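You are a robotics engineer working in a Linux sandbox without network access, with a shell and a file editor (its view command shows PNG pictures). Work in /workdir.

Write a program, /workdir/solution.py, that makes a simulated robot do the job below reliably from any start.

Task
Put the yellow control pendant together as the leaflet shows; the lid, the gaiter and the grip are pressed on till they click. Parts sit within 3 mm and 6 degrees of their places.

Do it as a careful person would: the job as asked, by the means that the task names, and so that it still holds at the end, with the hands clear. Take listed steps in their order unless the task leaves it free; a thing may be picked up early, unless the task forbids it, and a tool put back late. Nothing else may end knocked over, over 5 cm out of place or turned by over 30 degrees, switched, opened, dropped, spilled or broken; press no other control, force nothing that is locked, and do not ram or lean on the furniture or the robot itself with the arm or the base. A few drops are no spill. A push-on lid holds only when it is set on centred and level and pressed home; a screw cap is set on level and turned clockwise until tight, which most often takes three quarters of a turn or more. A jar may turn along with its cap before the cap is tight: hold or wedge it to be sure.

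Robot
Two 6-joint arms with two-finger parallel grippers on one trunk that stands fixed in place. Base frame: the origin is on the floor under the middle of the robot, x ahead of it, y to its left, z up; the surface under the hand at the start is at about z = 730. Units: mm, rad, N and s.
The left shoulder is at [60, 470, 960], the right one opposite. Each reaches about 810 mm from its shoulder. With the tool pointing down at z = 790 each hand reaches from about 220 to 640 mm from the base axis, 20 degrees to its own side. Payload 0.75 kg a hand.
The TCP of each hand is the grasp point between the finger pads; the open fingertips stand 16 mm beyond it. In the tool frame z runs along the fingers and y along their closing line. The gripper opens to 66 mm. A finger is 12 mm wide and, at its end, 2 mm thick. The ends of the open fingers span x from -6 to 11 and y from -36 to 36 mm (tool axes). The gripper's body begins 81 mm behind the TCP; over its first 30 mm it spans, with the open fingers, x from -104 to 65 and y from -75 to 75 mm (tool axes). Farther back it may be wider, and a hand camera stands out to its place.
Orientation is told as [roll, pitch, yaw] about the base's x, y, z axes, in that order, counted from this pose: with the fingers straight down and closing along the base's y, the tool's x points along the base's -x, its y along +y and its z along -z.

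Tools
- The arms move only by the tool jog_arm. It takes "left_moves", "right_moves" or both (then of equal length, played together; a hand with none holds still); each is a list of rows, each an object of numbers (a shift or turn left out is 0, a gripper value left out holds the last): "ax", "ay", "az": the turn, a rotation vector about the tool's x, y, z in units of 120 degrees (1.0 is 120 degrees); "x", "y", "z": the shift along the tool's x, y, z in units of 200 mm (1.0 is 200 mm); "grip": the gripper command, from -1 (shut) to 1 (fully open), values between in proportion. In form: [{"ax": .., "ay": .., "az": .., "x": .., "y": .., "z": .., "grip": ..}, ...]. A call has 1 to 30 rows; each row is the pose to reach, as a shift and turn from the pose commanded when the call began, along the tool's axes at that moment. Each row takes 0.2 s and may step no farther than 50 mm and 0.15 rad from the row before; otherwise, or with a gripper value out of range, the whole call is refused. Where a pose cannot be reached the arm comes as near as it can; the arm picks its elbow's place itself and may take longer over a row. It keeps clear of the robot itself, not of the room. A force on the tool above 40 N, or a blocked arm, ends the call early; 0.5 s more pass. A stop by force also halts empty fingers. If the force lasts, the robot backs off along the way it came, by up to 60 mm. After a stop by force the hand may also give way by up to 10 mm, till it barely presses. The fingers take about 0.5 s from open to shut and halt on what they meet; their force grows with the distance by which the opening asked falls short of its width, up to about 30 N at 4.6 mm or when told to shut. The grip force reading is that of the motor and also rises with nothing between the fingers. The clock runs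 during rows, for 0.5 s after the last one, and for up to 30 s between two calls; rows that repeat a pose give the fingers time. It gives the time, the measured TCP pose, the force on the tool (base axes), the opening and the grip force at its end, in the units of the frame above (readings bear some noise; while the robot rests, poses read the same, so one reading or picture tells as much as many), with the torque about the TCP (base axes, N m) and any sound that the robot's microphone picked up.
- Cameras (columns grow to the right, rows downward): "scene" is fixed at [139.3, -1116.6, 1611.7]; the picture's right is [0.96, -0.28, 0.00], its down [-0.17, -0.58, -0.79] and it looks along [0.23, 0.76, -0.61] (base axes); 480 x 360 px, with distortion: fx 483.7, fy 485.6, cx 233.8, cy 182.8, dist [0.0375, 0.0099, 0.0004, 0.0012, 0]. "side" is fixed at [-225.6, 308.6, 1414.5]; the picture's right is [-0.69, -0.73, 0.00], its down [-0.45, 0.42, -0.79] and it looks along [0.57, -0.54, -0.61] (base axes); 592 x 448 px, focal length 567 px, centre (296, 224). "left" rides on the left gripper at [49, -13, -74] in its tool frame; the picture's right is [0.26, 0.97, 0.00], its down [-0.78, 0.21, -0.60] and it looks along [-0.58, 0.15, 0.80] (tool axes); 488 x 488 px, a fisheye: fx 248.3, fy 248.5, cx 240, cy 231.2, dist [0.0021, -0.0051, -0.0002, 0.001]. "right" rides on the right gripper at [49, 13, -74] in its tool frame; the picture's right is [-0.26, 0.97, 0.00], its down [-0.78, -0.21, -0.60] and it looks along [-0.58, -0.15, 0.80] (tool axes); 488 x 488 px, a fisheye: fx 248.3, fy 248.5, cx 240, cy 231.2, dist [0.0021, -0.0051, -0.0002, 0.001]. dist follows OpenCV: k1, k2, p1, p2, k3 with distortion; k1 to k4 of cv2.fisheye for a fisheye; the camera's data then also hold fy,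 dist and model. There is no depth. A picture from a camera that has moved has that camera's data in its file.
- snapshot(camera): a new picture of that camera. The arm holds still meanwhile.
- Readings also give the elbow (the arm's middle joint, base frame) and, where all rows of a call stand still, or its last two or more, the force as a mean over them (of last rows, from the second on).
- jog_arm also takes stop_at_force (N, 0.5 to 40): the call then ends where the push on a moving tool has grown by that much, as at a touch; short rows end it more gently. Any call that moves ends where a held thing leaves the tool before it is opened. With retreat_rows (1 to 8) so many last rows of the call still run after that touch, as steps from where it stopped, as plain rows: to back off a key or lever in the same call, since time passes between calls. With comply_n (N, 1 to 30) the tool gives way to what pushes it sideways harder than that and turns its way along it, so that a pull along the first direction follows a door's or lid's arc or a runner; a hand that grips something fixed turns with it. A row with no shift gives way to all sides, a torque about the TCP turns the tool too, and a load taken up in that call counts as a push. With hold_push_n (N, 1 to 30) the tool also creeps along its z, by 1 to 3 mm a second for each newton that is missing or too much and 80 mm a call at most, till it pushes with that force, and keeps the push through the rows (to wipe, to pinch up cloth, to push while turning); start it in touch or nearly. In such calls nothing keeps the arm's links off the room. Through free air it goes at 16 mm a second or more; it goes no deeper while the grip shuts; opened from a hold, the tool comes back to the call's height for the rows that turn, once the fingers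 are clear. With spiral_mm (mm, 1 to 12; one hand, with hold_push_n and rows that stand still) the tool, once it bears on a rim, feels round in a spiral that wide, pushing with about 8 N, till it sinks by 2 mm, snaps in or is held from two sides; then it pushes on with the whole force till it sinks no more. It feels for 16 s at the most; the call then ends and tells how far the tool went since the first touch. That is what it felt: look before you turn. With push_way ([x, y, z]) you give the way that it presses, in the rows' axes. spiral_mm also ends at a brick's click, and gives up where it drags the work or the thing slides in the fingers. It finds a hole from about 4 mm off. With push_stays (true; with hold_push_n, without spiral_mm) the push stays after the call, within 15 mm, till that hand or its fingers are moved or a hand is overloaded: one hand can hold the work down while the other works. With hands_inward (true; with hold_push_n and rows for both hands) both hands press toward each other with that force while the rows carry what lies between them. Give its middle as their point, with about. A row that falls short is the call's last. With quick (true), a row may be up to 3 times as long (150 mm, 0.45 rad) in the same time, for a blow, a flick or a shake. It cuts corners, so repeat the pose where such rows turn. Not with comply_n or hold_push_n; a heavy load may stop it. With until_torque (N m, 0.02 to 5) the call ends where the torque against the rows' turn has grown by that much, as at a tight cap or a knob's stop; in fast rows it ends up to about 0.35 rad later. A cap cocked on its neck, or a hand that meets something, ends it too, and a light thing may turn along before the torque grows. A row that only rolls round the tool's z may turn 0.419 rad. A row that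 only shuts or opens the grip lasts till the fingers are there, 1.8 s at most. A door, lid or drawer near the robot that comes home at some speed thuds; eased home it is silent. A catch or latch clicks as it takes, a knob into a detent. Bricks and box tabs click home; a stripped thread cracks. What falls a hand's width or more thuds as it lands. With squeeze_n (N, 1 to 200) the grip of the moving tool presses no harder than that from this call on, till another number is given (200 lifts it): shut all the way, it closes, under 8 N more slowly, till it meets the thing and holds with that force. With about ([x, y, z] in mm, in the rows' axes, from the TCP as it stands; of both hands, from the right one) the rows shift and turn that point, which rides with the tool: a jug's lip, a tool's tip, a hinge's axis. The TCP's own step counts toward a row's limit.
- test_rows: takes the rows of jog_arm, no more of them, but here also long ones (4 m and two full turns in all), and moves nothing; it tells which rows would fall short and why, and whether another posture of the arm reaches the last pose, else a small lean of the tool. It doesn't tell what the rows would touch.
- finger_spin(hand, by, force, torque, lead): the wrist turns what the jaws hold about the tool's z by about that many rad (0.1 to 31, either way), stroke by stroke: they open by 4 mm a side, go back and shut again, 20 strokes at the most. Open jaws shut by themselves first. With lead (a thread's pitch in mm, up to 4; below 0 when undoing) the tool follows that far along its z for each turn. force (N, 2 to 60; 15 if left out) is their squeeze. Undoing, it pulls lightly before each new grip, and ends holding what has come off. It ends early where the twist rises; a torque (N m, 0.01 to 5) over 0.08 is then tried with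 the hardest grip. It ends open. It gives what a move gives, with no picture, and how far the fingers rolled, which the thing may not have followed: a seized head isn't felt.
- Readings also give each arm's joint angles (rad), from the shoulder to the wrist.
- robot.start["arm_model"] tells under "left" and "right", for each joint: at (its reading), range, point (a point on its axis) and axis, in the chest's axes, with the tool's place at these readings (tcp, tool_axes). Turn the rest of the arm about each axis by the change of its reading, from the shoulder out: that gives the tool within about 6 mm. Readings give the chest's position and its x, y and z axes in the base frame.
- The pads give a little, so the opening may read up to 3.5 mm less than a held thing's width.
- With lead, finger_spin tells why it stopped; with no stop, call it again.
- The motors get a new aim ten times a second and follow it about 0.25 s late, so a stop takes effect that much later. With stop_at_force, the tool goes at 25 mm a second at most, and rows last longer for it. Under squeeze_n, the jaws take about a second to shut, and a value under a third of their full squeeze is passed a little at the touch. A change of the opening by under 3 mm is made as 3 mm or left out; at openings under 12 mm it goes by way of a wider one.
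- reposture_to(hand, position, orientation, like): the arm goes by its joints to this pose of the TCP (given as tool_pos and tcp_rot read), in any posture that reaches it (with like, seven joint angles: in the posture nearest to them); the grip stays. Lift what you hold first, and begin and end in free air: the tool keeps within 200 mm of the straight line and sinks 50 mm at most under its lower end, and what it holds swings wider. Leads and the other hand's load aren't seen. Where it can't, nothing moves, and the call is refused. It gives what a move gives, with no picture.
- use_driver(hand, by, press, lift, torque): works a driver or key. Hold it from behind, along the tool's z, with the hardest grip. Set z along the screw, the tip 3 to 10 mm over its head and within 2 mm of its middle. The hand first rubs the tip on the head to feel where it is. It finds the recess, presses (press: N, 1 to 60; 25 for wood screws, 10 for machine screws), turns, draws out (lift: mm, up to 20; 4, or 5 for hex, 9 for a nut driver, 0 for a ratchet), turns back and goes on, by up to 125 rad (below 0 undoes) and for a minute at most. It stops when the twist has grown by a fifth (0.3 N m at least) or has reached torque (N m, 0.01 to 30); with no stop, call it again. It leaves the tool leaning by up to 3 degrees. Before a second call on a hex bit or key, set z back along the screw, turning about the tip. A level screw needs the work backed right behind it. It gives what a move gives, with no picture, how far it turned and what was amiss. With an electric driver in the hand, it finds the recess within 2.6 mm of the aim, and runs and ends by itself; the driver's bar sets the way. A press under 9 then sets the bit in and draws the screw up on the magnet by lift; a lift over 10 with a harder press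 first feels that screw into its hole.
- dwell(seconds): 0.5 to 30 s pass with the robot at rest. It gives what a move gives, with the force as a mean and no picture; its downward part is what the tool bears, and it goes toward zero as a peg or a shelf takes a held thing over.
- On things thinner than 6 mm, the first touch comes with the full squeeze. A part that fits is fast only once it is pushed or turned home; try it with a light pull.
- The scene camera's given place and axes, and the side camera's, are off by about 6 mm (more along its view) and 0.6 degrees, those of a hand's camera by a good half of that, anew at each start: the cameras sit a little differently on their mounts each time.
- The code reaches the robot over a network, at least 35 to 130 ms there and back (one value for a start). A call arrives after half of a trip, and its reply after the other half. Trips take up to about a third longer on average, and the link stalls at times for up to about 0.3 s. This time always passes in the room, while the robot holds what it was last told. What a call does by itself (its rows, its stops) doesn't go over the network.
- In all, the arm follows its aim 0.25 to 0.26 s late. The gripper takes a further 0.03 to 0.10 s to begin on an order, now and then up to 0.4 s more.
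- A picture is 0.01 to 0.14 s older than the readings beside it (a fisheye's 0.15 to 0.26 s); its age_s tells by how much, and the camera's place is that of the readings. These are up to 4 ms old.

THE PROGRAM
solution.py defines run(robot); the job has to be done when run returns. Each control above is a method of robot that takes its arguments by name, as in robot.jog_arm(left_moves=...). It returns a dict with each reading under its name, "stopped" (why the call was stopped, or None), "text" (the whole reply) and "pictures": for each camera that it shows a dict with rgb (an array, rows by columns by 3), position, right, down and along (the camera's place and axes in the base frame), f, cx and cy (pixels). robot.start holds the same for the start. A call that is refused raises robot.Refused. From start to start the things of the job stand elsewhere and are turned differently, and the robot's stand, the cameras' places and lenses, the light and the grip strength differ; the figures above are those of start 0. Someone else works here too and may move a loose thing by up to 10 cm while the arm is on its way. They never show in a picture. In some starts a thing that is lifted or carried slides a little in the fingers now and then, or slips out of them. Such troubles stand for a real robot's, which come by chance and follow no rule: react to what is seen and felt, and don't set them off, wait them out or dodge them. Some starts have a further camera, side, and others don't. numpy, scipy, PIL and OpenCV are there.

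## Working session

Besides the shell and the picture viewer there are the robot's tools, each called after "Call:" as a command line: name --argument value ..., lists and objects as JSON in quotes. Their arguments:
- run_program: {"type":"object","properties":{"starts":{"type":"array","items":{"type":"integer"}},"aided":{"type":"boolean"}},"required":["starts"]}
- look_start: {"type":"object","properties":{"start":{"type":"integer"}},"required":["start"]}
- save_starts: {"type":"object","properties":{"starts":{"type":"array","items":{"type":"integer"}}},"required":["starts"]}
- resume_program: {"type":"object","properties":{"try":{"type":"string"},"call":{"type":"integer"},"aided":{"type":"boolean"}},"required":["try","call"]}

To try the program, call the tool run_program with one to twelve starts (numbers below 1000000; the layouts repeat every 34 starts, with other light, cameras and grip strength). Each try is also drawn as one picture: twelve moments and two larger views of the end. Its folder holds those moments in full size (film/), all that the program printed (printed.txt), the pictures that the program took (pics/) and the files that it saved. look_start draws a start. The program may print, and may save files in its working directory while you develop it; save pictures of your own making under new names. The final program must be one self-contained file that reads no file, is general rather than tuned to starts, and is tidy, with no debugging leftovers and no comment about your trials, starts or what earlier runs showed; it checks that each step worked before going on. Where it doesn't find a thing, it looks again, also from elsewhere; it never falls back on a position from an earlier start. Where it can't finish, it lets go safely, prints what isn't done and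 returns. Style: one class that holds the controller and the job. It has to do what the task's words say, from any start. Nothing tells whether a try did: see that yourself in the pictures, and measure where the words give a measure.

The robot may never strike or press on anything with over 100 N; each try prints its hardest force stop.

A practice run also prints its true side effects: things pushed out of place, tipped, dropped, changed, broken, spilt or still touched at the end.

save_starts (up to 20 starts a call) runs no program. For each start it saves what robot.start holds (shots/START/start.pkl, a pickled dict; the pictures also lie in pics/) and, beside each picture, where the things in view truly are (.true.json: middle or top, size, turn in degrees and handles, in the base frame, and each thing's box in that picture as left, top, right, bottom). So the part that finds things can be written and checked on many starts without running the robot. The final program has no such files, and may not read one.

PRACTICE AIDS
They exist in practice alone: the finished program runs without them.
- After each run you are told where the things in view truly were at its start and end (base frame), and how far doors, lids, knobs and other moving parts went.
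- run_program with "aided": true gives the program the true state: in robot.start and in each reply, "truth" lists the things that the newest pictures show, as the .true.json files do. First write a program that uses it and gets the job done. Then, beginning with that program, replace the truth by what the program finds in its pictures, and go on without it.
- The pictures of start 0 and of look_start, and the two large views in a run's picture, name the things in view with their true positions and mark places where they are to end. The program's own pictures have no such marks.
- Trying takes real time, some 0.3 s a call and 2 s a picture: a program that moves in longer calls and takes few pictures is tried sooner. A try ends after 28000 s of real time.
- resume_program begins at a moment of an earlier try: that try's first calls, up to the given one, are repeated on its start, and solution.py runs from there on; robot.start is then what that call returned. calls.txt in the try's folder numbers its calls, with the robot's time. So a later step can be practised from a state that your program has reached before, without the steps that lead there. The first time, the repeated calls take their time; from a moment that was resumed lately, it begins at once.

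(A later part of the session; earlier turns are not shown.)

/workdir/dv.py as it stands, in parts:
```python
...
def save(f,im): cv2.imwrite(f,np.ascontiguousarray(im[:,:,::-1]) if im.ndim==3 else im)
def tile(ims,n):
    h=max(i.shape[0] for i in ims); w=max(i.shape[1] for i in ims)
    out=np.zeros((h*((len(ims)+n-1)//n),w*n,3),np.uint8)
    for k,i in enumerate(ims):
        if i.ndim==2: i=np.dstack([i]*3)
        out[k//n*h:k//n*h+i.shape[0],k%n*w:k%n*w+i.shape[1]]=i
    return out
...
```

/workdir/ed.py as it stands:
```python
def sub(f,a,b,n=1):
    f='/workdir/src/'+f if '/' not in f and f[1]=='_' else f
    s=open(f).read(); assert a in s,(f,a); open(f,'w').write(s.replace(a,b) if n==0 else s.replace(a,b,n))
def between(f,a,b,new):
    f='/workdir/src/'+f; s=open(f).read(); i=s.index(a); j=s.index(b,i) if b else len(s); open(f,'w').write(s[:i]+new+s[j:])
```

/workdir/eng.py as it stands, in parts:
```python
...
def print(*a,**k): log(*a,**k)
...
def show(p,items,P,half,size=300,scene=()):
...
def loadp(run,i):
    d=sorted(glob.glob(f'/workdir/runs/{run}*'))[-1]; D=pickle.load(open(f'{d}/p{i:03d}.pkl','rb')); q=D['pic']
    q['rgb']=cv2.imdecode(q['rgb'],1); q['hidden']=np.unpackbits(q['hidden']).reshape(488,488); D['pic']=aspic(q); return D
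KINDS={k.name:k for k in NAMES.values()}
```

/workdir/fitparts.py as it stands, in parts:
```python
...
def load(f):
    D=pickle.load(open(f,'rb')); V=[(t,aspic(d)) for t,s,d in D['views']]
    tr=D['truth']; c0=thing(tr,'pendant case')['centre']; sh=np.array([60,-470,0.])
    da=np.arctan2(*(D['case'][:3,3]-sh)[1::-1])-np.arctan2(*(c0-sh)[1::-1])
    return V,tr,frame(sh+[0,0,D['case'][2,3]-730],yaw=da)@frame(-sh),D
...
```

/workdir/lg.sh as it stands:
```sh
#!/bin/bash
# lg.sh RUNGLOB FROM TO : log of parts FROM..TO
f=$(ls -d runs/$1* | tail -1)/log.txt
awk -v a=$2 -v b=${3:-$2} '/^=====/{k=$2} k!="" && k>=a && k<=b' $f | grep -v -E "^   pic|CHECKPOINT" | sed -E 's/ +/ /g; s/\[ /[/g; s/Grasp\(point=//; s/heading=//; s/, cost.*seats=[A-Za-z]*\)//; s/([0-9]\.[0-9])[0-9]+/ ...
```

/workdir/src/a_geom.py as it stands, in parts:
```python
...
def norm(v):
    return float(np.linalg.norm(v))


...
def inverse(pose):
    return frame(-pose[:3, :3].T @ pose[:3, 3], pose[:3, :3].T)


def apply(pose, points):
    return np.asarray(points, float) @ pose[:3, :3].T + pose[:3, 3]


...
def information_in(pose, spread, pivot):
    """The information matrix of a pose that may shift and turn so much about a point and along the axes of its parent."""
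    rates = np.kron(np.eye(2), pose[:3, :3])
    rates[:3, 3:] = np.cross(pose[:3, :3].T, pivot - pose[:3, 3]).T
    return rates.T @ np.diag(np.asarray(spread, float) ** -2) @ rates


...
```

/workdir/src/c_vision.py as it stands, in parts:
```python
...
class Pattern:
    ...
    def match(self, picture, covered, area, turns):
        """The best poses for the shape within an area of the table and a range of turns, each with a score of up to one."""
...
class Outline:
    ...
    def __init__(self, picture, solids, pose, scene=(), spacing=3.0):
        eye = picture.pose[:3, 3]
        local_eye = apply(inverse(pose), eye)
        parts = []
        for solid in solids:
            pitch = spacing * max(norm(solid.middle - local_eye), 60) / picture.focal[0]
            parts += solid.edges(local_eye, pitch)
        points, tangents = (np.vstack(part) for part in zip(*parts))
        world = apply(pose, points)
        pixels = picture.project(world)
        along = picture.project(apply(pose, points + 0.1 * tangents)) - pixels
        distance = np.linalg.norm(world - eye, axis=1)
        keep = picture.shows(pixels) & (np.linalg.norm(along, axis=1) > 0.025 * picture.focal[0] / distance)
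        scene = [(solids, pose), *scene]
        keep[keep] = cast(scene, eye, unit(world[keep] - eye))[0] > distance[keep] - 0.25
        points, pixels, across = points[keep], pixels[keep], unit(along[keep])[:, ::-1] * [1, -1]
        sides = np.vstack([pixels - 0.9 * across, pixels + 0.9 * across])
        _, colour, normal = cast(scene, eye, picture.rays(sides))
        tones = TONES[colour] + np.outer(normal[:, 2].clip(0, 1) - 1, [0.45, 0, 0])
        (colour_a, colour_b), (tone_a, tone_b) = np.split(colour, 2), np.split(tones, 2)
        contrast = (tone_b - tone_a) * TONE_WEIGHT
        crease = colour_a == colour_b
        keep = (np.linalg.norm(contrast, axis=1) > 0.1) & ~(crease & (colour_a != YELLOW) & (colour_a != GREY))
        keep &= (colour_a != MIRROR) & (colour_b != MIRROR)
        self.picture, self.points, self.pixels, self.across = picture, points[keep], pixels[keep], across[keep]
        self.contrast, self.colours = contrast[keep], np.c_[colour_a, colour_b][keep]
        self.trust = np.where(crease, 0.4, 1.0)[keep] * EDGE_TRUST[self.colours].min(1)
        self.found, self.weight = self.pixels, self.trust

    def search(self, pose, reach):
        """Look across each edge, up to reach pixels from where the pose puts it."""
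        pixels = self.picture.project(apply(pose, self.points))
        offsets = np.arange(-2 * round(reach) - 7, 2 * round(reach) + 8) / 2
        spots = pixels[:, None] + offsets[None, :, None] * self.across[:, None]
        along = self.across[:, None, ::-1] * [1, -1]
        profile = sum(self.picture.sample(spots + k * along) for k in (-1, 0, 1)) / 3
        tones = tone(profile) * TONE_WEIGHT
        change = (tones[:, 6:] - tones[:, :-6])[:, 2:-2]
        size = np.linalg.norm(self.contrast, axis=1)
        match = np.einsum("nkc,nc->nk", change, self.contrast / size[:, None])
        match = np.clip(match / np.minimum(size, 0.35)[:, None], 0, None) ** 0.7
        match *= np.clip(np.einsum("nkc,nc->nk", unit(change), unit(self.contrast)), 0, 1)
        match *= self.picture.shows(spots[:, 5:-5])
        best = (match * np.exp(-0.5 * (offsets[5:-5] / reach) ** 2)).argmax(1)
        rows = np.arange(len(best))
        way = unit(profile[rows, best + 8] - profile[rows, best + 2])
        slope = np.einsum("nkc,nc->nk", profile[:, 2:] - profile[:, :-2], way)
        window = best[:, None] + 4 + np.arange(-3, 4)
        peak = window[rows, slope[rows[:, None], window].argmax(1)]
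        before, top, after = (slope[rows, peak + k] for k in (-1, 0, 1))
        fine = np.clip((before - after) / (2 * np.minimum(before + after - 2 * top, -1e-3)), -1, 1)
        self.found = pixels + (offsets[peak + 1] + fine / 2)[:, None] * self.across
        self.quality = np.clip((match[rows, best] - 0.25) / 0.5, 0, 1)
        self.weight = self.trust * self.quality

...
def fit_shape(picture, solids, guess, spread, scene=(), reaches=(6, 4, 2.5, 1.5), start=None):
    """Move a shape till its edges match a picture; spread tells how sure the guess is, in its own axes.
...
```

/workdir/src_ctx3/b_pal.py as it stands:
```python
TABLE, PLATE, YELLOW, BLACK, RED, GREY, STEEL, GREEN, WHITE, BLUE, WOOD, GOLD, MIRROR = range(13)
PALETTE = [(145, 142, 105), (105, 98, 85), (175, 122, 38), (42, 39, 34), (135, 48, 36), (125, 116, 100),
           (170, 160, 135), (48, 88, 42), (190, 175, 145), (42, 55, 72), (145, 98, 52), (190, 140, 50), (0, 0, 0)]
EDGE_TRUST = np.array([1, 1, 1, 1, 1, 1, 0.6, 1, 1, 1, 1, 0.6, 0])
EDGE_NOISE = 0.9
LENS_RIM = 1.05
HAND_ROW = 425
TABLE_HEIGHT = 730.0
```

```bash
cd /workdir && ./lg.sh 027_start108 4 | grep -v -E "  fit|^.[0-9.]*. fit|locate case" | cut -c1-130; for s in 103 105 106 109; do ./lg.sh 027_start$s 4 | grep -E "PLAN|closed|SEAT|wiggle|end" | cut -c1-130; done
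```

```text
===== 4 joystick board cpu 36
[311.5] PLAN joystick board right 0.4 (36.0, 0, 5.5), 0.0, width=22 19.0 None
[311.5] travel right [345.4 55.1 856.1] 1 25.9
[319.4] locate joystick board 0.7 0.7 [0.4 -2.4 1.5 -2.4 -53.4 -6.8]
[336.5] at grasp [-0.8 -0.2 -0.3] [-1.2 -3.1 1.6]
[337.9] closed 21.0 32.9 [-0.3 -0.2 -1.2] [-1.9 -4.1 1.6 ]
[339.3] load 0.8 [0.3 0.4 -0.2 9.7 12.8 -8.9] 21.0
[339.3] travel right [438.5 -160.5 814.7] 2 22.0
[346.1] load 0.9 [0.3 -0.1 -0.4 -7.1 12.8 -1.0] 21.0
 WIDTH 197 right 21.0 -> 6.8 32.9 t 353.3
 MOVED damper ring [424.0, -256.0, 773.0] 91.0 19 -> [425.0, -257.0, 752.0] 95.0 0
[358.1] load 0.2 [-0.2 0.5 1.8 -17.2 14.7 10.6] 6.5
[360.9] lined up [0.0 -0.2 22.3] [-3.1 1.1 -0.7]
[361.8] down 15.5 [0.5 -0.1 19.4] [-4.5 -4.5 6.9] 6.8
[363.0] down 9.5 [0.9 -0.1 19.1] [-5.8 -5.3 18.8] 6.8
[369.2] wiggle 3 [1.8 -0.1 18.0] [-6.3 -5.3 17.1] 6.8
[375.3] wiggle 2 [2.7 -0.1 17.4] [-5.3 -5.8 16. ] 6.8
[381.5] wiggle 1 [3.9 -0.2 16.7] [-4.5 -5. 17. ] 6.8
[387.7] wiggle 0 [4.3 -0.2 16.0] [-1.1 -3.1 14. ] 6.8
[406.6] load 0.3 [-0.5 0.6 2.2 53.4 24.0 -0.5] 6.5
[418.8] lined up [1.6 -1.1 19.0] [-0.4 6.0 -10.2]
[419.8] down 15.5 [1.3 -0.7 17.1] [0.1 -3.8 6.3] 7
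[420.8] down 9.5 [1.4 -0.6 16.9] [-1.8 -6.9 13.8] 7
[426.9] wiggle 3 [1.7 -0.5 16.5] [-4. -7.4 16.9] 7
[433.1] wiggle 2 [1.7 -0.5 16.3] [-3.8 -6.2 15.5] 7
[439.3] wiggle 1 [1.7 -0.4 15.2] [-2.9 -6.2 14.8] 7
[445.5] wiggle 0 [2. -0.4 15.0] [-0.8 -5.6 15.6] 7
 WIDTH 229 right 7.0 -> 6.5 33.2 t 446.6
 WIDTH 235 right 7.0 -> 6.5 33.2 t 459.5
[464.2] load 0.7 [1.1 2.7 -11.0 116.6 -41.3 24.3] 6.5
[476.5] lined up [-0.1 0.4 22.4] [1.0 -1.3 3.8]
[477.5] down 15.5 [-0.3 0.4 15.8] [0.3 -1.1 0.3] 6.5
[478.4] down 9.5 [-0.0 0.9 14.2] [-0.9 -1.9 10.6] 6.5
[484.6] wiggle 3 [1.2 2.0 13.8] [-1.3 -0.4 6.6] 6.5
[490.8] wiggle 2 [1.4 2.2 13.7] [1.1 -0.2 8.9] 6.5
[497.0] wiggle 1 [0.7 3.0 13.0] [0.4 0.7 9.2] 6.8
[503.1] wiggle 0 [-0.2 -0.7 6.4 ] [0.8 -0.5 -0.1] 6.5
[504.1] down 5 [-0.3 -0.8 6.3 ] [1.5 -0.3 -0.5] 6.5
[505.1] down -1.5 [-0.2 -0.4 -0.7 ] [0.1 -1.5 1.5] 6.5
[505.1] load 0.5 [0.3 1.0 1.6 37.3 -3.8 3.0] 6.5
[505.1] end [-1.2 0. 0.9]
[509.9] SEAT joystick board 0.6 [-0.6 0.7 0.6 -5.1 -22.6 16.3] TRUE [0. -0. -0.5] yaw 0 tilt 0 at [431.0, -195.0, 795.0]
[320.9] PLAN joystick board left 0.2 (36.0, 0, 5.5), -1.5, width=22 0 [309.5 -33.4]
[344.9] PLAN joystick board left 0.2 (36.0, 0, 5.5), 0.0, width=22 0 [309.5 -33.4]
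[350.1] PLAN joystick board left 0.2 (36.0, 0, 5.5), 0.0, width=22 0 [309.5 -33.4]
[364.9] closed 21.1 27.1 [0.6 0.6 -0.7] [0.2 0.2 6.2]
[382.9] PLAN joystick board right -0.3 (36.0, 0, 5.5), 0.0, width=22 0 None
[414.8] closed 21.1 27.2 [-1.4 0.1 -1.2] [-0.8 -1.9 2.3]
[449.8] end [-0.0 0.2 0.7]
[454.6] SEAT joystick board 0.5 [-0.8 -0.2 -0.0 -10.4 -1.8 -2.2] TRUE [-0. 0. -0.5] yaw 0 tilt 0 at [422.0, -137.0, 795.0]
[285.4] PLAN joystick board left 0.2 (36.0, 0, 5.5), 1.5, width=22 0 [300.0 -24.2 ]
[314.8] closed 21.1 24.6 [0.2 1.2 -0.7] [-0.7 0.1 3.3]
[332.5] PLAN joystick board right -0.3 (36.0, 0, 5.5), 0.0, width=22 0 None
[352.7] closed 21.1 24.7 [1.5 -0.4 -0.6] [-1. -2.5 0.6]
[373.3] end [0.5 0.6 0.5 ]
[378.1] SEAT joystick board 0.6 [0.1 -0. -0.0 -4.4 -5.9 3.8] TRUE [1. 0.2 -0.5] yaw 0 tilt 0 at [397.0, -133.0, 795.0]
[359.6] PLAN joystick board left 0.2 (36.0, 0, 5.5), 3.1, width=22 0 [315.8 -46.9]
[389.3] closed 20.9 30.3 [-1.6 2.2 0.5] [0.0 -0.2 1.9 ]
[408.0] PLAN joystick board right -0.3 (36.0, 0, 5.5), 0.0, width=22 0 None
[440.1] closed 20.9 29.9 [0.0 0.3 -1.6] [0.3 -0.1 2.6]
[459.7] end [-0.2 0.0 0.1]
[464.5] SEAT joystick board 0.6 [0.0 0.4 0.0 -6.9 -2.2 3.8] TRUE [0.4 0.9 -0.5] yaw 0 tilt 0 at [448.0, -123.0, 795.0]
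[334.8] PLAN joystick board left 0.6 (36.0, 0, 5.5), 1.5, width=22 10.0 [301.9 -65.8]
[356.3] closed 21.1 33.6 [0.0 -0.3 -0.8] [0.5 -1.9 6.7]
[373.5] PLAN joystick board right -0.0 (36.0, 0, 5.5), 0.0, width=22 19.0 None
[392.0] closed 21.1 32.7 [-0.9 0.3 -1.4] [-2.1 -2.7 1.4 ]
[419.0] wiggle 3 [-0.3 -0.4 6.9] [0.4 -0.2 -0.1] 20.9
[421.2] end [-0.2 0.0 0.8]
[426.4] SEAT joystick board 0.6 [-0.6 -0.3 -0.7 2.1 7.3 4.3] TRUE [0. -0. -0.5] yaw 0 tilt 0 at [486.0, -70.0, 795.0]
```

```bash
cd /workdir && for s in 103 105 106 107 108 109; do ./lg.sh 027_start$s 0 5 | grep -E "SEAT" | sed -E 's/^\[[0-9.]*\] SEAT //; s/ at .*//' | grep -v board; done | sort; cat > big.py <<'E'
import sys,glob,re,numpy as np
for f in sorted(glob.glob(f'runs/{sys.argv[1]}*/log.txt')):
    part=''
    for l in open(f):
        if l.startswith('====='): part=l.split()[2]
        m=re.match(r'\[([\d.]+)\] load (\S+) \[(.*?)\] (\S+)',l)
        if m:
            v=np.array(m[3].split(),float)
            if float(m[2])>.3 and (np.abs(v[:3]).max()>2.5 or np.abs(v[3:]).max()>60): print(f[5:-8],part,m[1],m[2],v[:3].round(1),v[3:].round(),m[4])
E
python big.py 027
```

```text
damper ring 0.1 [-0.7 0.2 0.0 -0.5 -1.9 -0. ] TRUE [0.6 1.7 21.1] yaw 6 tilt 19
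damper ring 0.3 [-0.2 0.2 -0.0 -0.1 -1.6 0. ] TRUE [0.2 0.2 0.1] yaw -3 tilt 0
damper ring 0.3 [0.3 -0.3 0.1 0.9 -0.7 0. ] TRUE [0.3 -0.6 0.1] yaw -6 tilt 0
damper ring 0.3 [0.6 -0.3 -0.1 -0.2 2.6 -0. ] TRUE [-0.4 -0.5 0.1] yaw -6 tilt 0
damper ring 0.3 [0.6 -0.5 -0.0 2.1 4.5 -0. ] TRUE [1. 0.1 0.1] yaw 3 tilt 0
damper ring 0.4 [0.4 0.0 -0.0 -0.1 1.6 0. ] TRUE [-0.2 -0.4 0.1] yaw 6 tilt 0
damper ring 0.5 [-0.2 -0.0 -0.0 1.4 -2.6 -0. ] TRUE [0.2 -0.1 0.1] yaw 7 tilt 0
damper ring 0.5 [0.2 -0.4 0.0 -0.2 3.1 0. ] TRUE [1. -0.7 0.1] yaw -3 tilt 0
damper ring 0.6 [0.5 0.2 0.1 1.2 -0.2 -0. ] TRUE [0.2 0.7 0.1] yaw 2 tilt 0
damper ring 0.7 [-0.1 -0.2 0.0 -1.6 -0.5 0. ] TRUE [-0.7 -0.4 0.1] yaw 5 tilt 0
damper ring 0.7 [0.3 0.5 0.1 1.7 1.9 0. ] TRUE [0.1 0.8 0.1] yaw 7 tilt 0
damper ring 0.8 [-0.4 0.1 0.0 -1.5 1.7 0. ] TRUE [-0.8 0.3 0.1] yaw -1 tilt 0
keypad 0.2 [0.6 -1.7 0.5 1.3 4.5 15.0] TRUE [-0.2 -1.1 2.3] yaw -2 tilt 5
keypad 0.4 [1.2 -1.1 0.4 0.8 0.3 -12.5] TRUE [2.6 -1.4 0.3] yaw 0 tilt 0
keypad 0.5 [-0.4 0.4 0.1 -0.8 -0.2 -6.5] TRUE [0.5 -0.6 0.3] yaw 0 tilt 0
keypad 0.6 [-0.5 0.5 0.0 -1.3 0.9 -3.9] TRUE [0.3 0.3 0.3] yaw 0 tilt 0
keypad 0.6 [0.7 -0.5 -0.1 2.7 4.1 1.6 ] TRUE [0.5 0.3 0.3] yaw 1 tilt 0
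keypad 0.7 [-0.4 0.8 0.0 -1.2 0.0 -1.2] TRUE [0.9 1. 0.3] yaw 1 tilt 0
slot grommet 0.4 [0.3 -0.1 0.0 0.7 4.5 0.4] TRUE [0.4 -0.1 0.2] yaw 0 tilt 0
slot grommet 0.5 [-0.1 -0.0 0.0 1.6 -1. -3.3] TRUE [-0.5 -0.4 0.2] yaw 0 tilt 0
slot grommet 0.5 [-0.1 0.1 0.1 2.5 -0.4 -4.8] TRUE [-0.5 1.1 0.2] yaw 0 tilt 0
slot grommet 0.5 [0.0 -0.2 0.1 -2.6 7.6 -3.2] TRUE [0.6 0.2 0.2] yaw 0 tilt 0
slot grommet 0.6 [-0.2 -0.2 -0.0 -0.4 -0.8 -2.2] TRUE [-0.6 -0.5 0.2] yaw 0 tilt 0
slot grommet 0.6 [0.0 -0.1 -0.1 -3.0 -1.3 -2.4] TRUE [-0.1 0.2 0.2] yaw 0 tilt 0
slot grommet 0.6 [0.1 -0.0 -0.0 -0.4 6.2 -4.8] TRUE [0.4 -0.1 0.2] yaw 0 tilt 0
slot grommet 0.6 [0.2 -0.1 -0.1 -3.3 0.4 1.7] TRUE [-0.2 -0.3 0.2] yaw 0 tilt 0
slot grommet 0.6 [0.3 -0.2 0.0 -1.5 -5.8 -0.3] TRUE [0.9 0.1 0.2] yaw 0 tilt 0
slot grommet 0.7 [-0.1 -0.1 -0.1 -6.3 -0.3 -16.2] TRUE [0.4 -0.1 0.2] yaw -1 tilt 0
slot grommet 0.7 [0.0 0.2 0.1 4.4 4.6 0.3] TRUE [0.6 0.3 0.2] yaw 0 tilt 0
slot grommet 0.8 [-0.1 0.1 -0.0 -0.7 -1.3 1.7 ] TRUE [0. -0.1 0.2] yaw 0 tilt 0
027_start103 slot 201.0 0.679 [-0.  -1.2  0.2] [-64.   2.  -6.] 13.5
027_start103 keypad 490.7 0.542 [-1.4  0.8  2.9] [  4. -24.   8.] 14.6
027_start105 keypad 398.8 0.431 [-0.3  0.7  4.3] [   5. -189.  -12.] 14.6
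027_start106 slot 170.0 0.855 [-0.2 -0.2  2.6] [-3.  5.  5.] 13.6
027_start107 joystick 429.8 0.447 [  0.2   2.6 -16.6] [116.   4.  -1.] 6.7
027_start107 joystick 474.9 0.673 [-0.2  2.6  0.6] [ 76.  -8. -14.] 6.7
027_start107 joystick 515.0 0.574 [-1.7 -1.3  6.4] [-77.  91.  -8.] 7.4
027_start108 damper 258.2 0.569 [-0.1 -0.3  7.7] [-323.   -1.   -2.] 14.5
027_start108 joystick 464.2 0.728 [  1.2   2.8 -11. ] [117. -41.  24.] 6.5
027_start108 keypad 534.1 0.62 [-0.2  1.   3.6] [   4. -129.   -1.] 14.5
027_start109 damper 260.5 0.555 [ 0.1 -0.2 -1.1] [62.  1.  1.] 14.4
027_start109 keypad 472.5 0.325 [-5.1  0.8  6.2] [ 3. 80. -8.] 14.6
```

```bash
cd /workdir && cat > kv.py <<'E'
# kv.py kindname half size run:pic ... : held part / seated part overlay
from eng import *
import sys
kind=KINDS[sys.argv[1]]; half=float(sys.argv[2]); size=int(sys.argv[3]); ims=[]
for a in sys.argv[4:]:
    run,i=a.split(':'); D=loadp(run,int(i)); p=D['pic']
    scene=[(KINDS[n].solids,T) for n,T in D['things']+D['placed'] if T is not None and KINDS[n] is not kind]
    if D['load']: T=D['tool']@D['load'][1]; pr=information_in(D['load'][1],(1.5,.3,.7,.01,.04,.02),FINGERTIP)
    else: T=[T for n,T in D['things'] if n==kind.name][0]; pr=(1,1,1,.02,.02,.02)
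    T2,ag,_=fit_shape(p,kind.solids,T,pr,scene,NEAR)
    im=show(p,[(kind.solids,T2)],apply(T2,[0,0,kind.height/2]),half,size,scene); cv2.putText(im,'%s %.2f'%(a[-8:],ag),(4,16),0,.5,(255,255,0),1); ims.append(im)
dv.save('v/a.png',dv.tile(ims,min(len(ims),max(1,1400//size))))
E
for s in 107 109; do awk '/^=====/{k=$2} k==5' runs/027_start$s/log.txt | grep -A1 -E "^   pic" | grep -v "^--" | cut -c1-60 | paste - - | cut -c1-80; done
```

```text
   pic 55 call 247	[528.0] locate keypad 0.475 0.475 [-2.43 -0.47  0.09 -0.22  
   pic 56 call 255	[540.5] load 0.533 [ 1.02 -0.6  -0.08 -6.34 -9.48 -5.14] 14.
   pic 57 call 258	[548.2]   fit 0.39 [-0.52  0.08  0.25  1.77  2.08  0.97]
   pic 58 call 263	[557.3]   fit 0.145 [-0.22 -0.15  0.56 -0.06 10.72  5.14]
   pic 59 call 269	[566.4]   fit 0.267 [-0.21 -0.19  0.63  0.27 10.58  6.95]
   pic 60 call 273	[573.4] locate case 0.571 0.571 [-0.04 -0.38 -0.52  0.97  0.
   pic 59 call 220	[434.9] locate keypad 0.552 0.552 [-4.3   0.45  0.27 -0.34  
   pic 60 call 228	[447.3] load 0.561 [ 0.73 -1.06  0.45 -7.92  5.89 17.56] 14.
   pic 61 call 230	[452.4]   fit 0.421 [  0.42   0.27  -0.23   4.69 -22.76 -13.
   pic 62 call 235	[461.2]   fit 0.176 [-1.08 -0.03  0.89 -0.49 39.5   4.63]
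   pic 63 call 242	[472.5]   fit 0.271 [-1.66 -0.35  0.99 -2.39 32.89  4.99]
   pic 64 call 246	[477.9] locate case 0.648 0.648 [ 1.04  0.06  0.61 -0.55  0.
```

```bash
cd /workdir && python kv.py keypad 36 330 027_start107:56 027_start107:58 027_start107:59 027_start107:60 027_start109:60 027_start109:62 027_start109:63 027_start109:64
```

```text
(no output)
```

View /workdir/v/a.png

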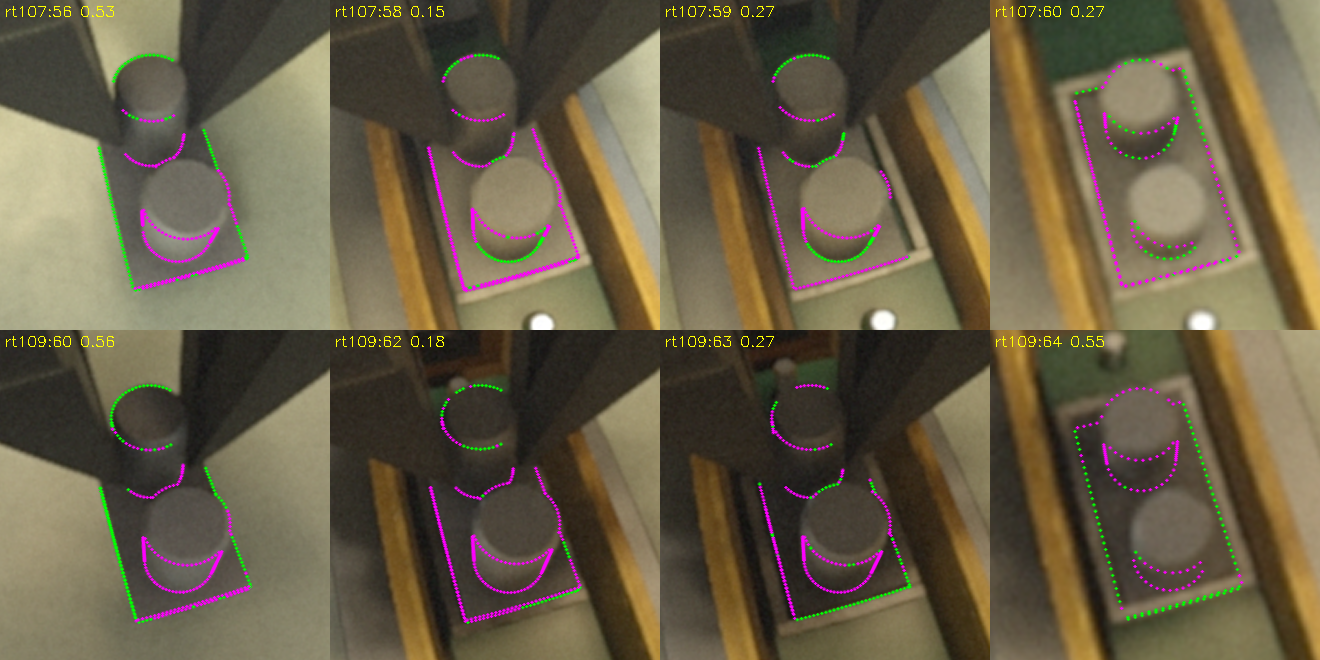

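```bash
cd /workdir && ./lg.sh 027_start108 2 | grep -v -E "travel|PLAN" | cut -c1-110; for s in 103 105 106 108 109; do echo $s; ./lg.sh 027_start$s 5 | grep -E "lined|down|wiggle|end" | cut -c1-70 | paste -s | sed -E 's/\[[0-9.]*\] //g; s/ 14\.[0-9]//g'; done
```

```text
===== 2 damper ring cpu 30
[227.5] locate damper ring 0.9 0.9 [0.4 -0.5 0.1 0.1 0.1 49.1]
[235.9] at grasp [-0.3 -0.2 0.0] [-0.7 -1.9 1.6]
[238.2] closed 14.8 5.4 [0. 0.8 -0.3] [-0.5 -1.2 0.5]
[239.6] load 0.5 [-0.2 -0.5 0.4 -11.9 -2.2 -0.6] 14.8
[242.2] fit 0.5 [0.0 -0.2 -1.1 74.8 1.3 0.1]
[242.2] load 0.5 [0.2 -0.2 -0.3 8.4 3.3 1.3] 14.8
[242.2] locate case 0.7 0.7 [0.0 -0.6 0.5 -2.4 -2.0 -0.1]
[247.0] load 0.5 [-0.0 -0.0 0.0 -2.2 0.1 -0.0] 14.8
[247.0] locate case 0.7 0.7 [0.2 0.2 0.3 -0.2 0.5 -0.6]
[254.4] lined up [-0.0 0.1 32.1] [-0.8 4.1 0.6]
[255.3] down 27.5 [0.8 0.6 27.9] [0.6 0.4 0.7] 14.8
[256.3] down 21.5 [0.3 0.2 23.3] [-0.7 -0.9 6.6] 14.8
 WIDTH 142 right 14.8 -> 14.2 4.2 t 257.3
[257.3] down 17.0 [-0.0 -0.0 15.7] [-0.5 -1.1 2.7] 14.2
 WIDTH 143 right 14.2 -> 14.5 5.1 t 258.2
[258.2] down 12.5 [0.2 -0.2 14.4] [-1.7 -2.1 8.2] 14.5
[258.2] fit 0.2 [-0.2 -1.3 0.3 1.5 -1.7 -1.4]
[258.2] fit 0.6 [-0.1 -0.2 7.7 -322.6 -1.1 -1.7]
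[258.2] load 0.5 [-0.1 -0.2 7.7 -322.6 -1.1 -1.7] 14.5
[258.2] end [0.4 -0.3 22.1]
[262.7] locate case 0.7 0.7 [-0.2 -0.1 0.0 1.4 -2.2 1.4]
[262.7] SEAT damper ring 0.1 [-0.7 0.2 0.0 -0.5 -1.9 -0. ] TRUE [0.6 1.7 21.1] yaw 6 tilt 19 at [424.0, -256.0
103
lined up [0.0 -0.7 7.2] [0.5 4.8 -1.8]	down 5 [-0.2 -0.8 6.2] [-0.5 -0.9 5. ]	down -1 [0.2 1.7 5.0] [-3.2 -4.8 11.8]	wiggle 3 [1.3 2.4 4.3] [-2.2 -2. 8.8]	wiggle 2 [1.1 1.8 1.5] [0.1 -1.1 6.3]	down -1.5 [1.2 1.9 1.4] [-1. -2.1 11.6]	end [1.1 0.8 1.0]
105
lined up [0.6 -0.1 8.4] [-1.8 0.8 -3.8]	down 5 [0.7 0.1 6.8] [-2.8 -2.8 9.2]	down -1 [0.8 0.1 6.0] [-5.5 -4.9 18.6]	wiggle 3 [0.5 -0.7 3.5] [-2.9 -4.6 16.1]	wiggle 2 [0.7 -0.4 2.3] [-3.2 -3.8 17.2]	down -1.5 [0.8 -0.3 2.2 ] [-3.7 -5.2 20.2]	end [0.8 -0.3 2.2 ]
106
lined up [-0.0 -0.1 7.4 ] [6.2 -4.7 3.2]	down 5 [0.1 -0.3 4.5 ] [-0.2 -0.4 -0.1]	down -1 [-0.4 -0.2 -0.4 ] [-0.9 -2. 2.5]	down -1.5 [-0.2 -0.1 -0.6 ] [-1.3 -2. 2.5]	end [-0.2 -0.1 -0.6 ]
108
lined up [-0.0 -0.3 8.6] [3.9 4.9 -3.7]	down 5 [0.2 -0.3 8.1] [-1.8 -1.8 7.6]	down -1 [1.5 -0.7 3.0] [-3.8 -3.9]	wiggle 3 [1.4 -0.3 2.7] [-3. -3.5 12.4]	wiggle 2 [1.5 0.1 1.9] [-3.6 -3.6 13.3]	down -1.5 [1.5 0.2 1.8] [-4. -3.5 17.5]	end [1.5 0.2 1.8]
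109
lined up [-0.4 0.0 7.4] [-3.3 5.9 -0.0]	down 5 [0.0 0.5 5.7] [0.6 -0.4 -0.1]	down -1 [-0.1 0.6 -0.8] [-0.9 -0.3 0.6]	down -1.5 [-0.1 0.5 -1.3] [0.6 0.6 4.2]	end [4.9 -0.7 4.8]
```

```bash
cd /workdir && awk '/^=====/{k=$2} k==5' runs/027_start105/log.txt | grep -E "^   pic|PLAN|load" | cut -c1-130; awk '/^=====/{k=$2} k==5' runs/027_start108/log.txt | grep -E "^   pic" | paste -s
```

```text
[378.1] PLAN keypad right -0.38 Grasp(point=(12, 0, 15.5), heading=1.5707963267948966, width=16, cost=0.0, seats=True) 0 None
   pic 56 call 214
   pic 57 call 222
[394.6] load 0.554 [  0.41  -0.29   0.61  -2.46   7.82 -13.37] 14.6
   pic 58 call 224
[398.8] load 0.431 [  -0.34    0.73    4.31    5.31 -188.61  -12.08] 14.6
   pic 59 call 229
[406.8] load 0.559 [ -1.21   0.45   0.86  -0.54  28.29 -11.1 ] 14.6
   pic 60 call 240
[435.0] load 0.267 [ -2.76  -0.    -0.18   3.18  66.66 -11.85] 14.6
   pic 61 call 244
   pic 56 call 258	   pic 57 call 268	   pic 58 call 270	   pic 59 call 274	   pic 60 call 282	   pic 61 call 286
```

```bash
cd /workdir && python kv.py keypad 40 330 027_start105:57 027_start105:58 027_start105:59 027_start105:60 027_start108:57 027_start108:58 027_start108:59 027_start108:60
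```

```text
(no output)
```

View /workdir/v/a.png

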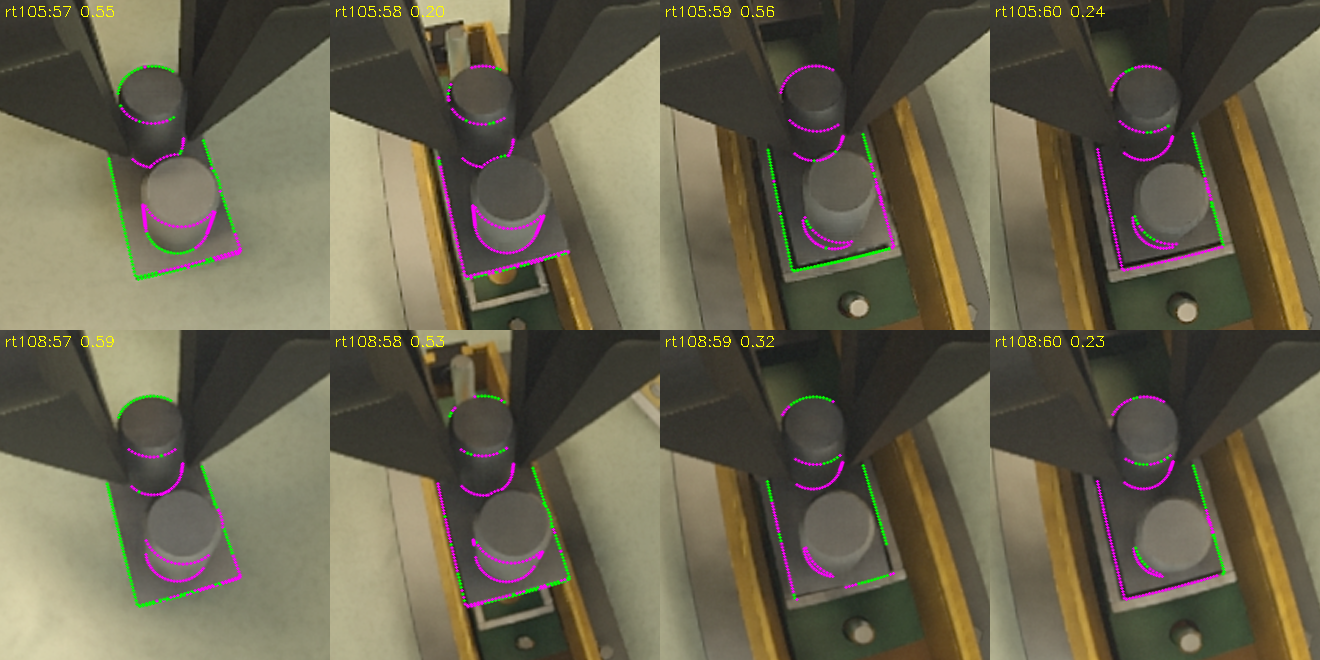

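```bash
cd /workdir && cat src/b_pal.py && cat > t20.py <<'E'
# in-hand fits: narrow vs wide at the pose of the first in-hand picture
from eng import *
import sys,collections
want=sys.argv[2:] ; res=collections.defaultdict(list)
for d in sorted(glob.glob(f'runs/{sys.argv[1]}*')):
    run=d[5:]; ref=None; last=None
    for f in sorted(glob.glob(d+'/p0*.pkl')+glob.glob(d+'/p1*.pkl')):
        D0=pickle.load(open(f,'rb'))
        if not D0['load']: ref=None; continue
        kind=KINDS[D0['load'][0]]
        if want and kind.name.split()[-1] not in want or kind is GASKET: continue
        i=int(f[-7:-4]); D=loadp(run,i); p=D['pic']
        scene=[(KINDS[n].solids,T) for n,T in D['things']+D['placed'] if T is not None]
        first=ref is None
        if first: ref=D['load'][1]; w0=D['opening']; row=[]; res[kind.name].append((run[-3:],i,row))
        if abs(D['opening']-w0)>3: continue
        out=[]
        for spread,reaches in (((1.5,.3,.7,.01,.04,.02),NEAR),((5,.5,5,.02,.25,.05),FAR)):
            T,a,_=fit_shape(p,kind.solids,D['tool']@ref,information_in(ref,spread,FINGERTIP),scene,reaches); T=inverse(D['tool'])@T
            out.append((a,np.abs(apply(T,kind.points)-apply(ref,kind.points)).max(),T))
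        if first: ref=out[0][2]
        row.append('%.2f(%.1f)/%.2f(%.1f)'%(out[0][0],out[0][1],out[1][0],out[1][1]))
for k,v in res.items():
    print(k)
    for r,i,row in v: print(' ',r,i,' '.join(row))
E
python t20.py 027 keypad collar
```

```text
# ---------------------------------------------------------------- colours

TABLE, PLATE, YELLOW, BLACK, RED, GREY, STEEL, GREEN, WHITE, BLUE, WOOD, GOLD, MIRROR = range(13)
# For each colour: its lightness, redness and yellowness beside the table's, how much these vary, and how sharp its edges are.
PALETTE = np.array([
    (0.00, 0.00, 0.00, 0.11, 0.03, 0.05, 1.0),
    (-0.49, 0.07, -0.01, 0.20, 0.04, 0.06, 1.0),
    (-0.35, 0.27, 0.75, 0.25, 0.09, 0.22, 1.0),
    (-1.15, 0.04, -0.09, 0.18, 0.07, 0.09, 1.0),
    (-0.65, 0.80, 0.02, 0.22, 0.22, 0.07, 1.0),
    (-0.38, 0.04, -0.07, 0.16, 0.03, 0.05, 1.0),
    (0.15, 0.02, -0.11, 0.20, 0.03, 0.05, 0.6),
    (-0.69, -0.36, 0.28, 0.18, 0.15, 0.10, 1.0),
    (0.15, 0.04, -0.05, 0.20, 0.04, 0.06, 1.0),
    (-0.60, -0.10, -0.27, 0.22, 0.08, 0.13, 1.0),
    (-0.24, 0.24, 0.28, 0.20, 0.06, 0.08, 1.0),
    (-0.45, 0.15, 0.52, 0.25, 0.12, 0.16, 0.6),
    (0.00, 0.00, 0.00, 1.00, 0.10, 0.10, 0.0)], np.float32)
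TONES, TONE_SPREADS, EDGE_TRUST = PALETTE[:, :3], PALETTE[:, 3:6], PALETTE[:, 6]
TONE_WEIGHT = np.array([0.45, 1.3, 1.0])
EDGE_NOISE = 0.9
LENS_RIM = 1.05
HAND_ROW = 425
TABLE_HEIGHT = 730.0
WORK_AREA = np.array([(170.0, -620.0), (760.0, 340.0)])
# The leaflet stands behind the work and faces the robot.
LEAFLET_AREA, LEAFLET_TURNS = np.array([(580.0, -520.0), (920.0, 200.0)]), np.radians([-130, -50])


keypad
  103 57 0.67(2.0)/0.67(2.3) 0.59(1.6)/0.65(1.9) 0.38(1.1)/0.62(3.3) 0.45(0.9)/0.53(1.5)
  105 57 0.55(0.8)/0.58(1.9) 0.20(0.6)/0.51(8.7) 0.24(1.5)/0.40(4.8) 0.15(0.7)/0.11(5.3)
  106 56 0.68(1.5)/0.70(1.5) 0.37(0.3)/0.40(2.8) 0.13(0.9)/0.10(7.0) 0.14(3.7)/0.15(6.8)
  107 56 0.53(1.1)/0.58(1.2) 0.39(0.5)/0.38(3.0) 0.16(1.2)/0.17(1.9) 0.22(1.2)/0.47(6.0)
  108 57 0.59(0.8)/0.56(1.3) 0.53(0.9)/0.70(6.6) 0.26(0.7)/0.28(3.0) 0.13(1.6)/0.19(2.8)
  109 60 0.56(1.5)/0.56(1.5) 0.42(0.8)/0.27(5.4) 0.16(1.2)/0.40(4.5) 0.29(1.4)/0.40(2.9)
collar
  103 87 0.76(1.3)/0.78(1.4) 0.26(0.5)/0.34(4.5) 0.41(0.4)/0.44(5.2) 0.53(0.9)/0.49(1.7)
```

```bash
cd /workdir && cp -r src src_ctx5 && python - <<'E'
from ed import *
sub('c_vision.py','''        crease = colour_a == colour_b
''','''        crease = colour_a == colour_b
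        either_way = np.isin([colour_a, colour_b], (GREY, STEEL)).any(0) & (colour_a != TABLE) & (colour_b != TABLE)
        contrast[either_way, 0] = 0.101
''')
sub('c_vision.py','''        self.contrast, self.colours = contrast[keep], np.c_[colour_a, colour_b][keep]
        self.trust = np.where(crease, 0.4, 1.0)[keep] * EDGE_TRUST[self.colours].min(1)
''','''        self.contrast, self.either_way = contrast[keep], either_way[keep]
        self.trust = (np.where(crease, 0.4, 1.0) * EDGE_TRUST[[colour_a, colour_b]].min(0))[keep]
''')
sub('c_vision.py','''        size = np.linalg.norm(self.contrast, axis=1)
''','''        change[self.either_way, :, 0] = np.abs(change[self.either_way, :, 0])
        size = np.linalg.norm(self.contrast, axis=1)
''')
E
python t20.py 027 keypad collar;  python kv.py keypad 40 330 027_start105:58 027_start105:60 027_start106:58 027_start106:59 027_start107:58 027_start107:60 027_start109:62 027_start109:64
```

```text
keypad
  103 57 0.66(2.1)/0.69(2.3) 0.50(1.6)/0.50(6.9) 0.37(0.5)/0.63(10.2) 0.49(0.9)/0.38(4.7)
  105 57 0.67(0.9)/0.68(1.5) 0.62(0.3)/0.63(0.7) 0.45(1.7)/0.36(6.9) 0.26(1.7)/0.48(10.7)
  106 56 0.72(1.5)/0.73(1.5) 0.53(0.4)/0.53(0.7) 0.55(1.3)/0.45(5.1) 0.50(0.8)/0.39(4.2)
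  107 56 0.66(0.7)/0.70(1.4) 0.38(0.4)/0.37(1.8) 0.41(0.8)/0.33(5.1) 0.57(1.0)/0.67(4.9)
  108 57 0.66(1.1)/0.62(1.1) 0.63(0.6)/0.58(2.4) 0.58(3.1)/0.68(3.6) 0.39(3.2)/0.42(10.2)
  109 60 0.72(1.5)/0.73(2.0) 0.78(0.6)/0.78(0.9) 0.37(1.2)/0.49(1.6) 0.63(1.8)/0.37(4.0)
collar
  103 87 0.76(1.3)/0.78(1.4) 0.47(1.0)/0.37(5.4) 0.56(0.4)/0.44(4.9) 0.57(0.9)/0.52(1.6)
```

View /workdir/v/a.png

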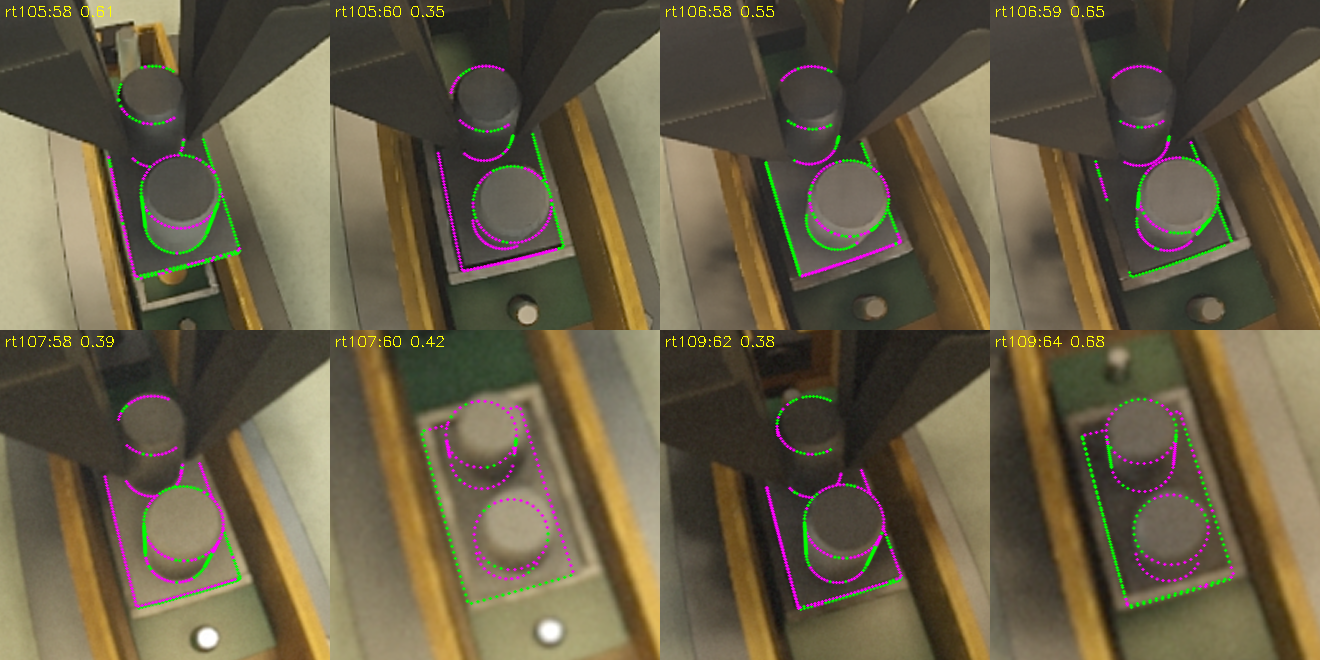

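```bash
cd /workdir && sed -n 1,110p src/a_geom.py
```

```text
from dataclasses import dataclass
from functools import cached_property, lru_cache
from itertools import islice

import cv2
import numpy as np
from scipy import ndimage
from scipy.optimize import least_squares
from scipy.spatial import ConvexHull
from scipy.spatial.transform import Rotation

# ---------------------------------------------------------------- geometry

UP = np.array([0.0, 0.0, 1.0])
TOOL_DOWN = np.diag([-1.0, 1.0, -1.0])


def unit(v):
    v = np.asarray(v, float)
    return v / (np.linalg.norm(v, axis=-1, keepdims=True) + 1e-12)


def norm(v):
    return float(np.linalg.norm(v))


def turn(vector):
    """Rotation matrix of a rotation vector."""
    return cv2.Rodrigues(np.asarray(vector, float).reshape(3))[0]


def turn_vector(matrix):
    """Rotation vector of a rotation matrix."""
    spin = np.array([matrix[2, 1] - matrix[1, 2], matrix[0, 2] - matrix[2, 0], matrix[1, 0] - matrix[0, 1]]) / 2
    cosine = (np.trace(matrix[:3, :3]) - 1) / 2
    if cosine < -0.9:
        return Rotation.from_matrix(matrix[:3, :3]).as_rotvec()
    return spin * np.arctan2(norm(spin) + 1e-12, cosine) / (norm(spin) + 1e-12)


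def about_y(angle):
    c, s = np.cos(angle), np.sin(angle)
    return np.array([[c, 0, s], [0, 1, 0], [-s, 0, c]])


def about_z(angle):
    c, s = np.cos(angle), np.sin(angle)
    return np.array([[c, -s, 0], [s, c, 0], [0, 0, 1]])


def frame(place=(0, 0, 0), axes=None, yaw=None):
    """A pose as a 4 x 4 matrix."""
    pose = np.eye(4)
    pose[:3, 3] = place
    if axes is not None:
        pose[:3, :3] = axes
    if yaw is not None:
        pose[:3, :3] = turn(UP * yaw) @ pose[:3, :3]
    return pose


def inverse(pose):
    return frame(-pose[:3, :3].T @ pose[:3, 3], pose[:3, :3].T)


def apply(pose, points):
    return np.asarray(points, float) @ pose[:3, :3].T + pose[:3, 3]


def step(change):
    """The pose of a shift and a turn, given as six numbers."""
    return frame(change[:3], turn(change[3:]))


def gap(start, end):
    """The shift and turn from one pose to another, in the first one's axes."""
    between = inverse(start) @ end
    return np.r_[between[:3, 3], turn_vector(between)]


def shifted(pose, by):
    return frame(by) @ pose


def heading(pose):
    return float(np.arctan2(pose[1, 0], pose[0, 0]))


def bearing(start, end):
    return float(np.arctan2(end[1] - start[1], end[0] - start[0]))


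def lean(pose):
    return float(np.arccos(np.clip(pose[2, 2], -1, 1)))


def differ(first, second, shift, angle):
    """Whether two poses are farther apart than a shift or an angle."""
    change = gap(first, second)
    return norm(change[:3]) > shift or norm(change[3:]) > angle


def best_of(pairs):
    """The pair whose first value is the highest."""
    return max(pairs, key=lambda pair: pair[0], default=(0.0, None))


def surety(information, least_spread):
    """The matrix that scales a fit's errors to unit size; it is never surer than the least spread."""
    return np.linalg.inv(np.linalg.cholesky(np.linalg.inv(information) + np.diag(np.square(least_spread))))
```

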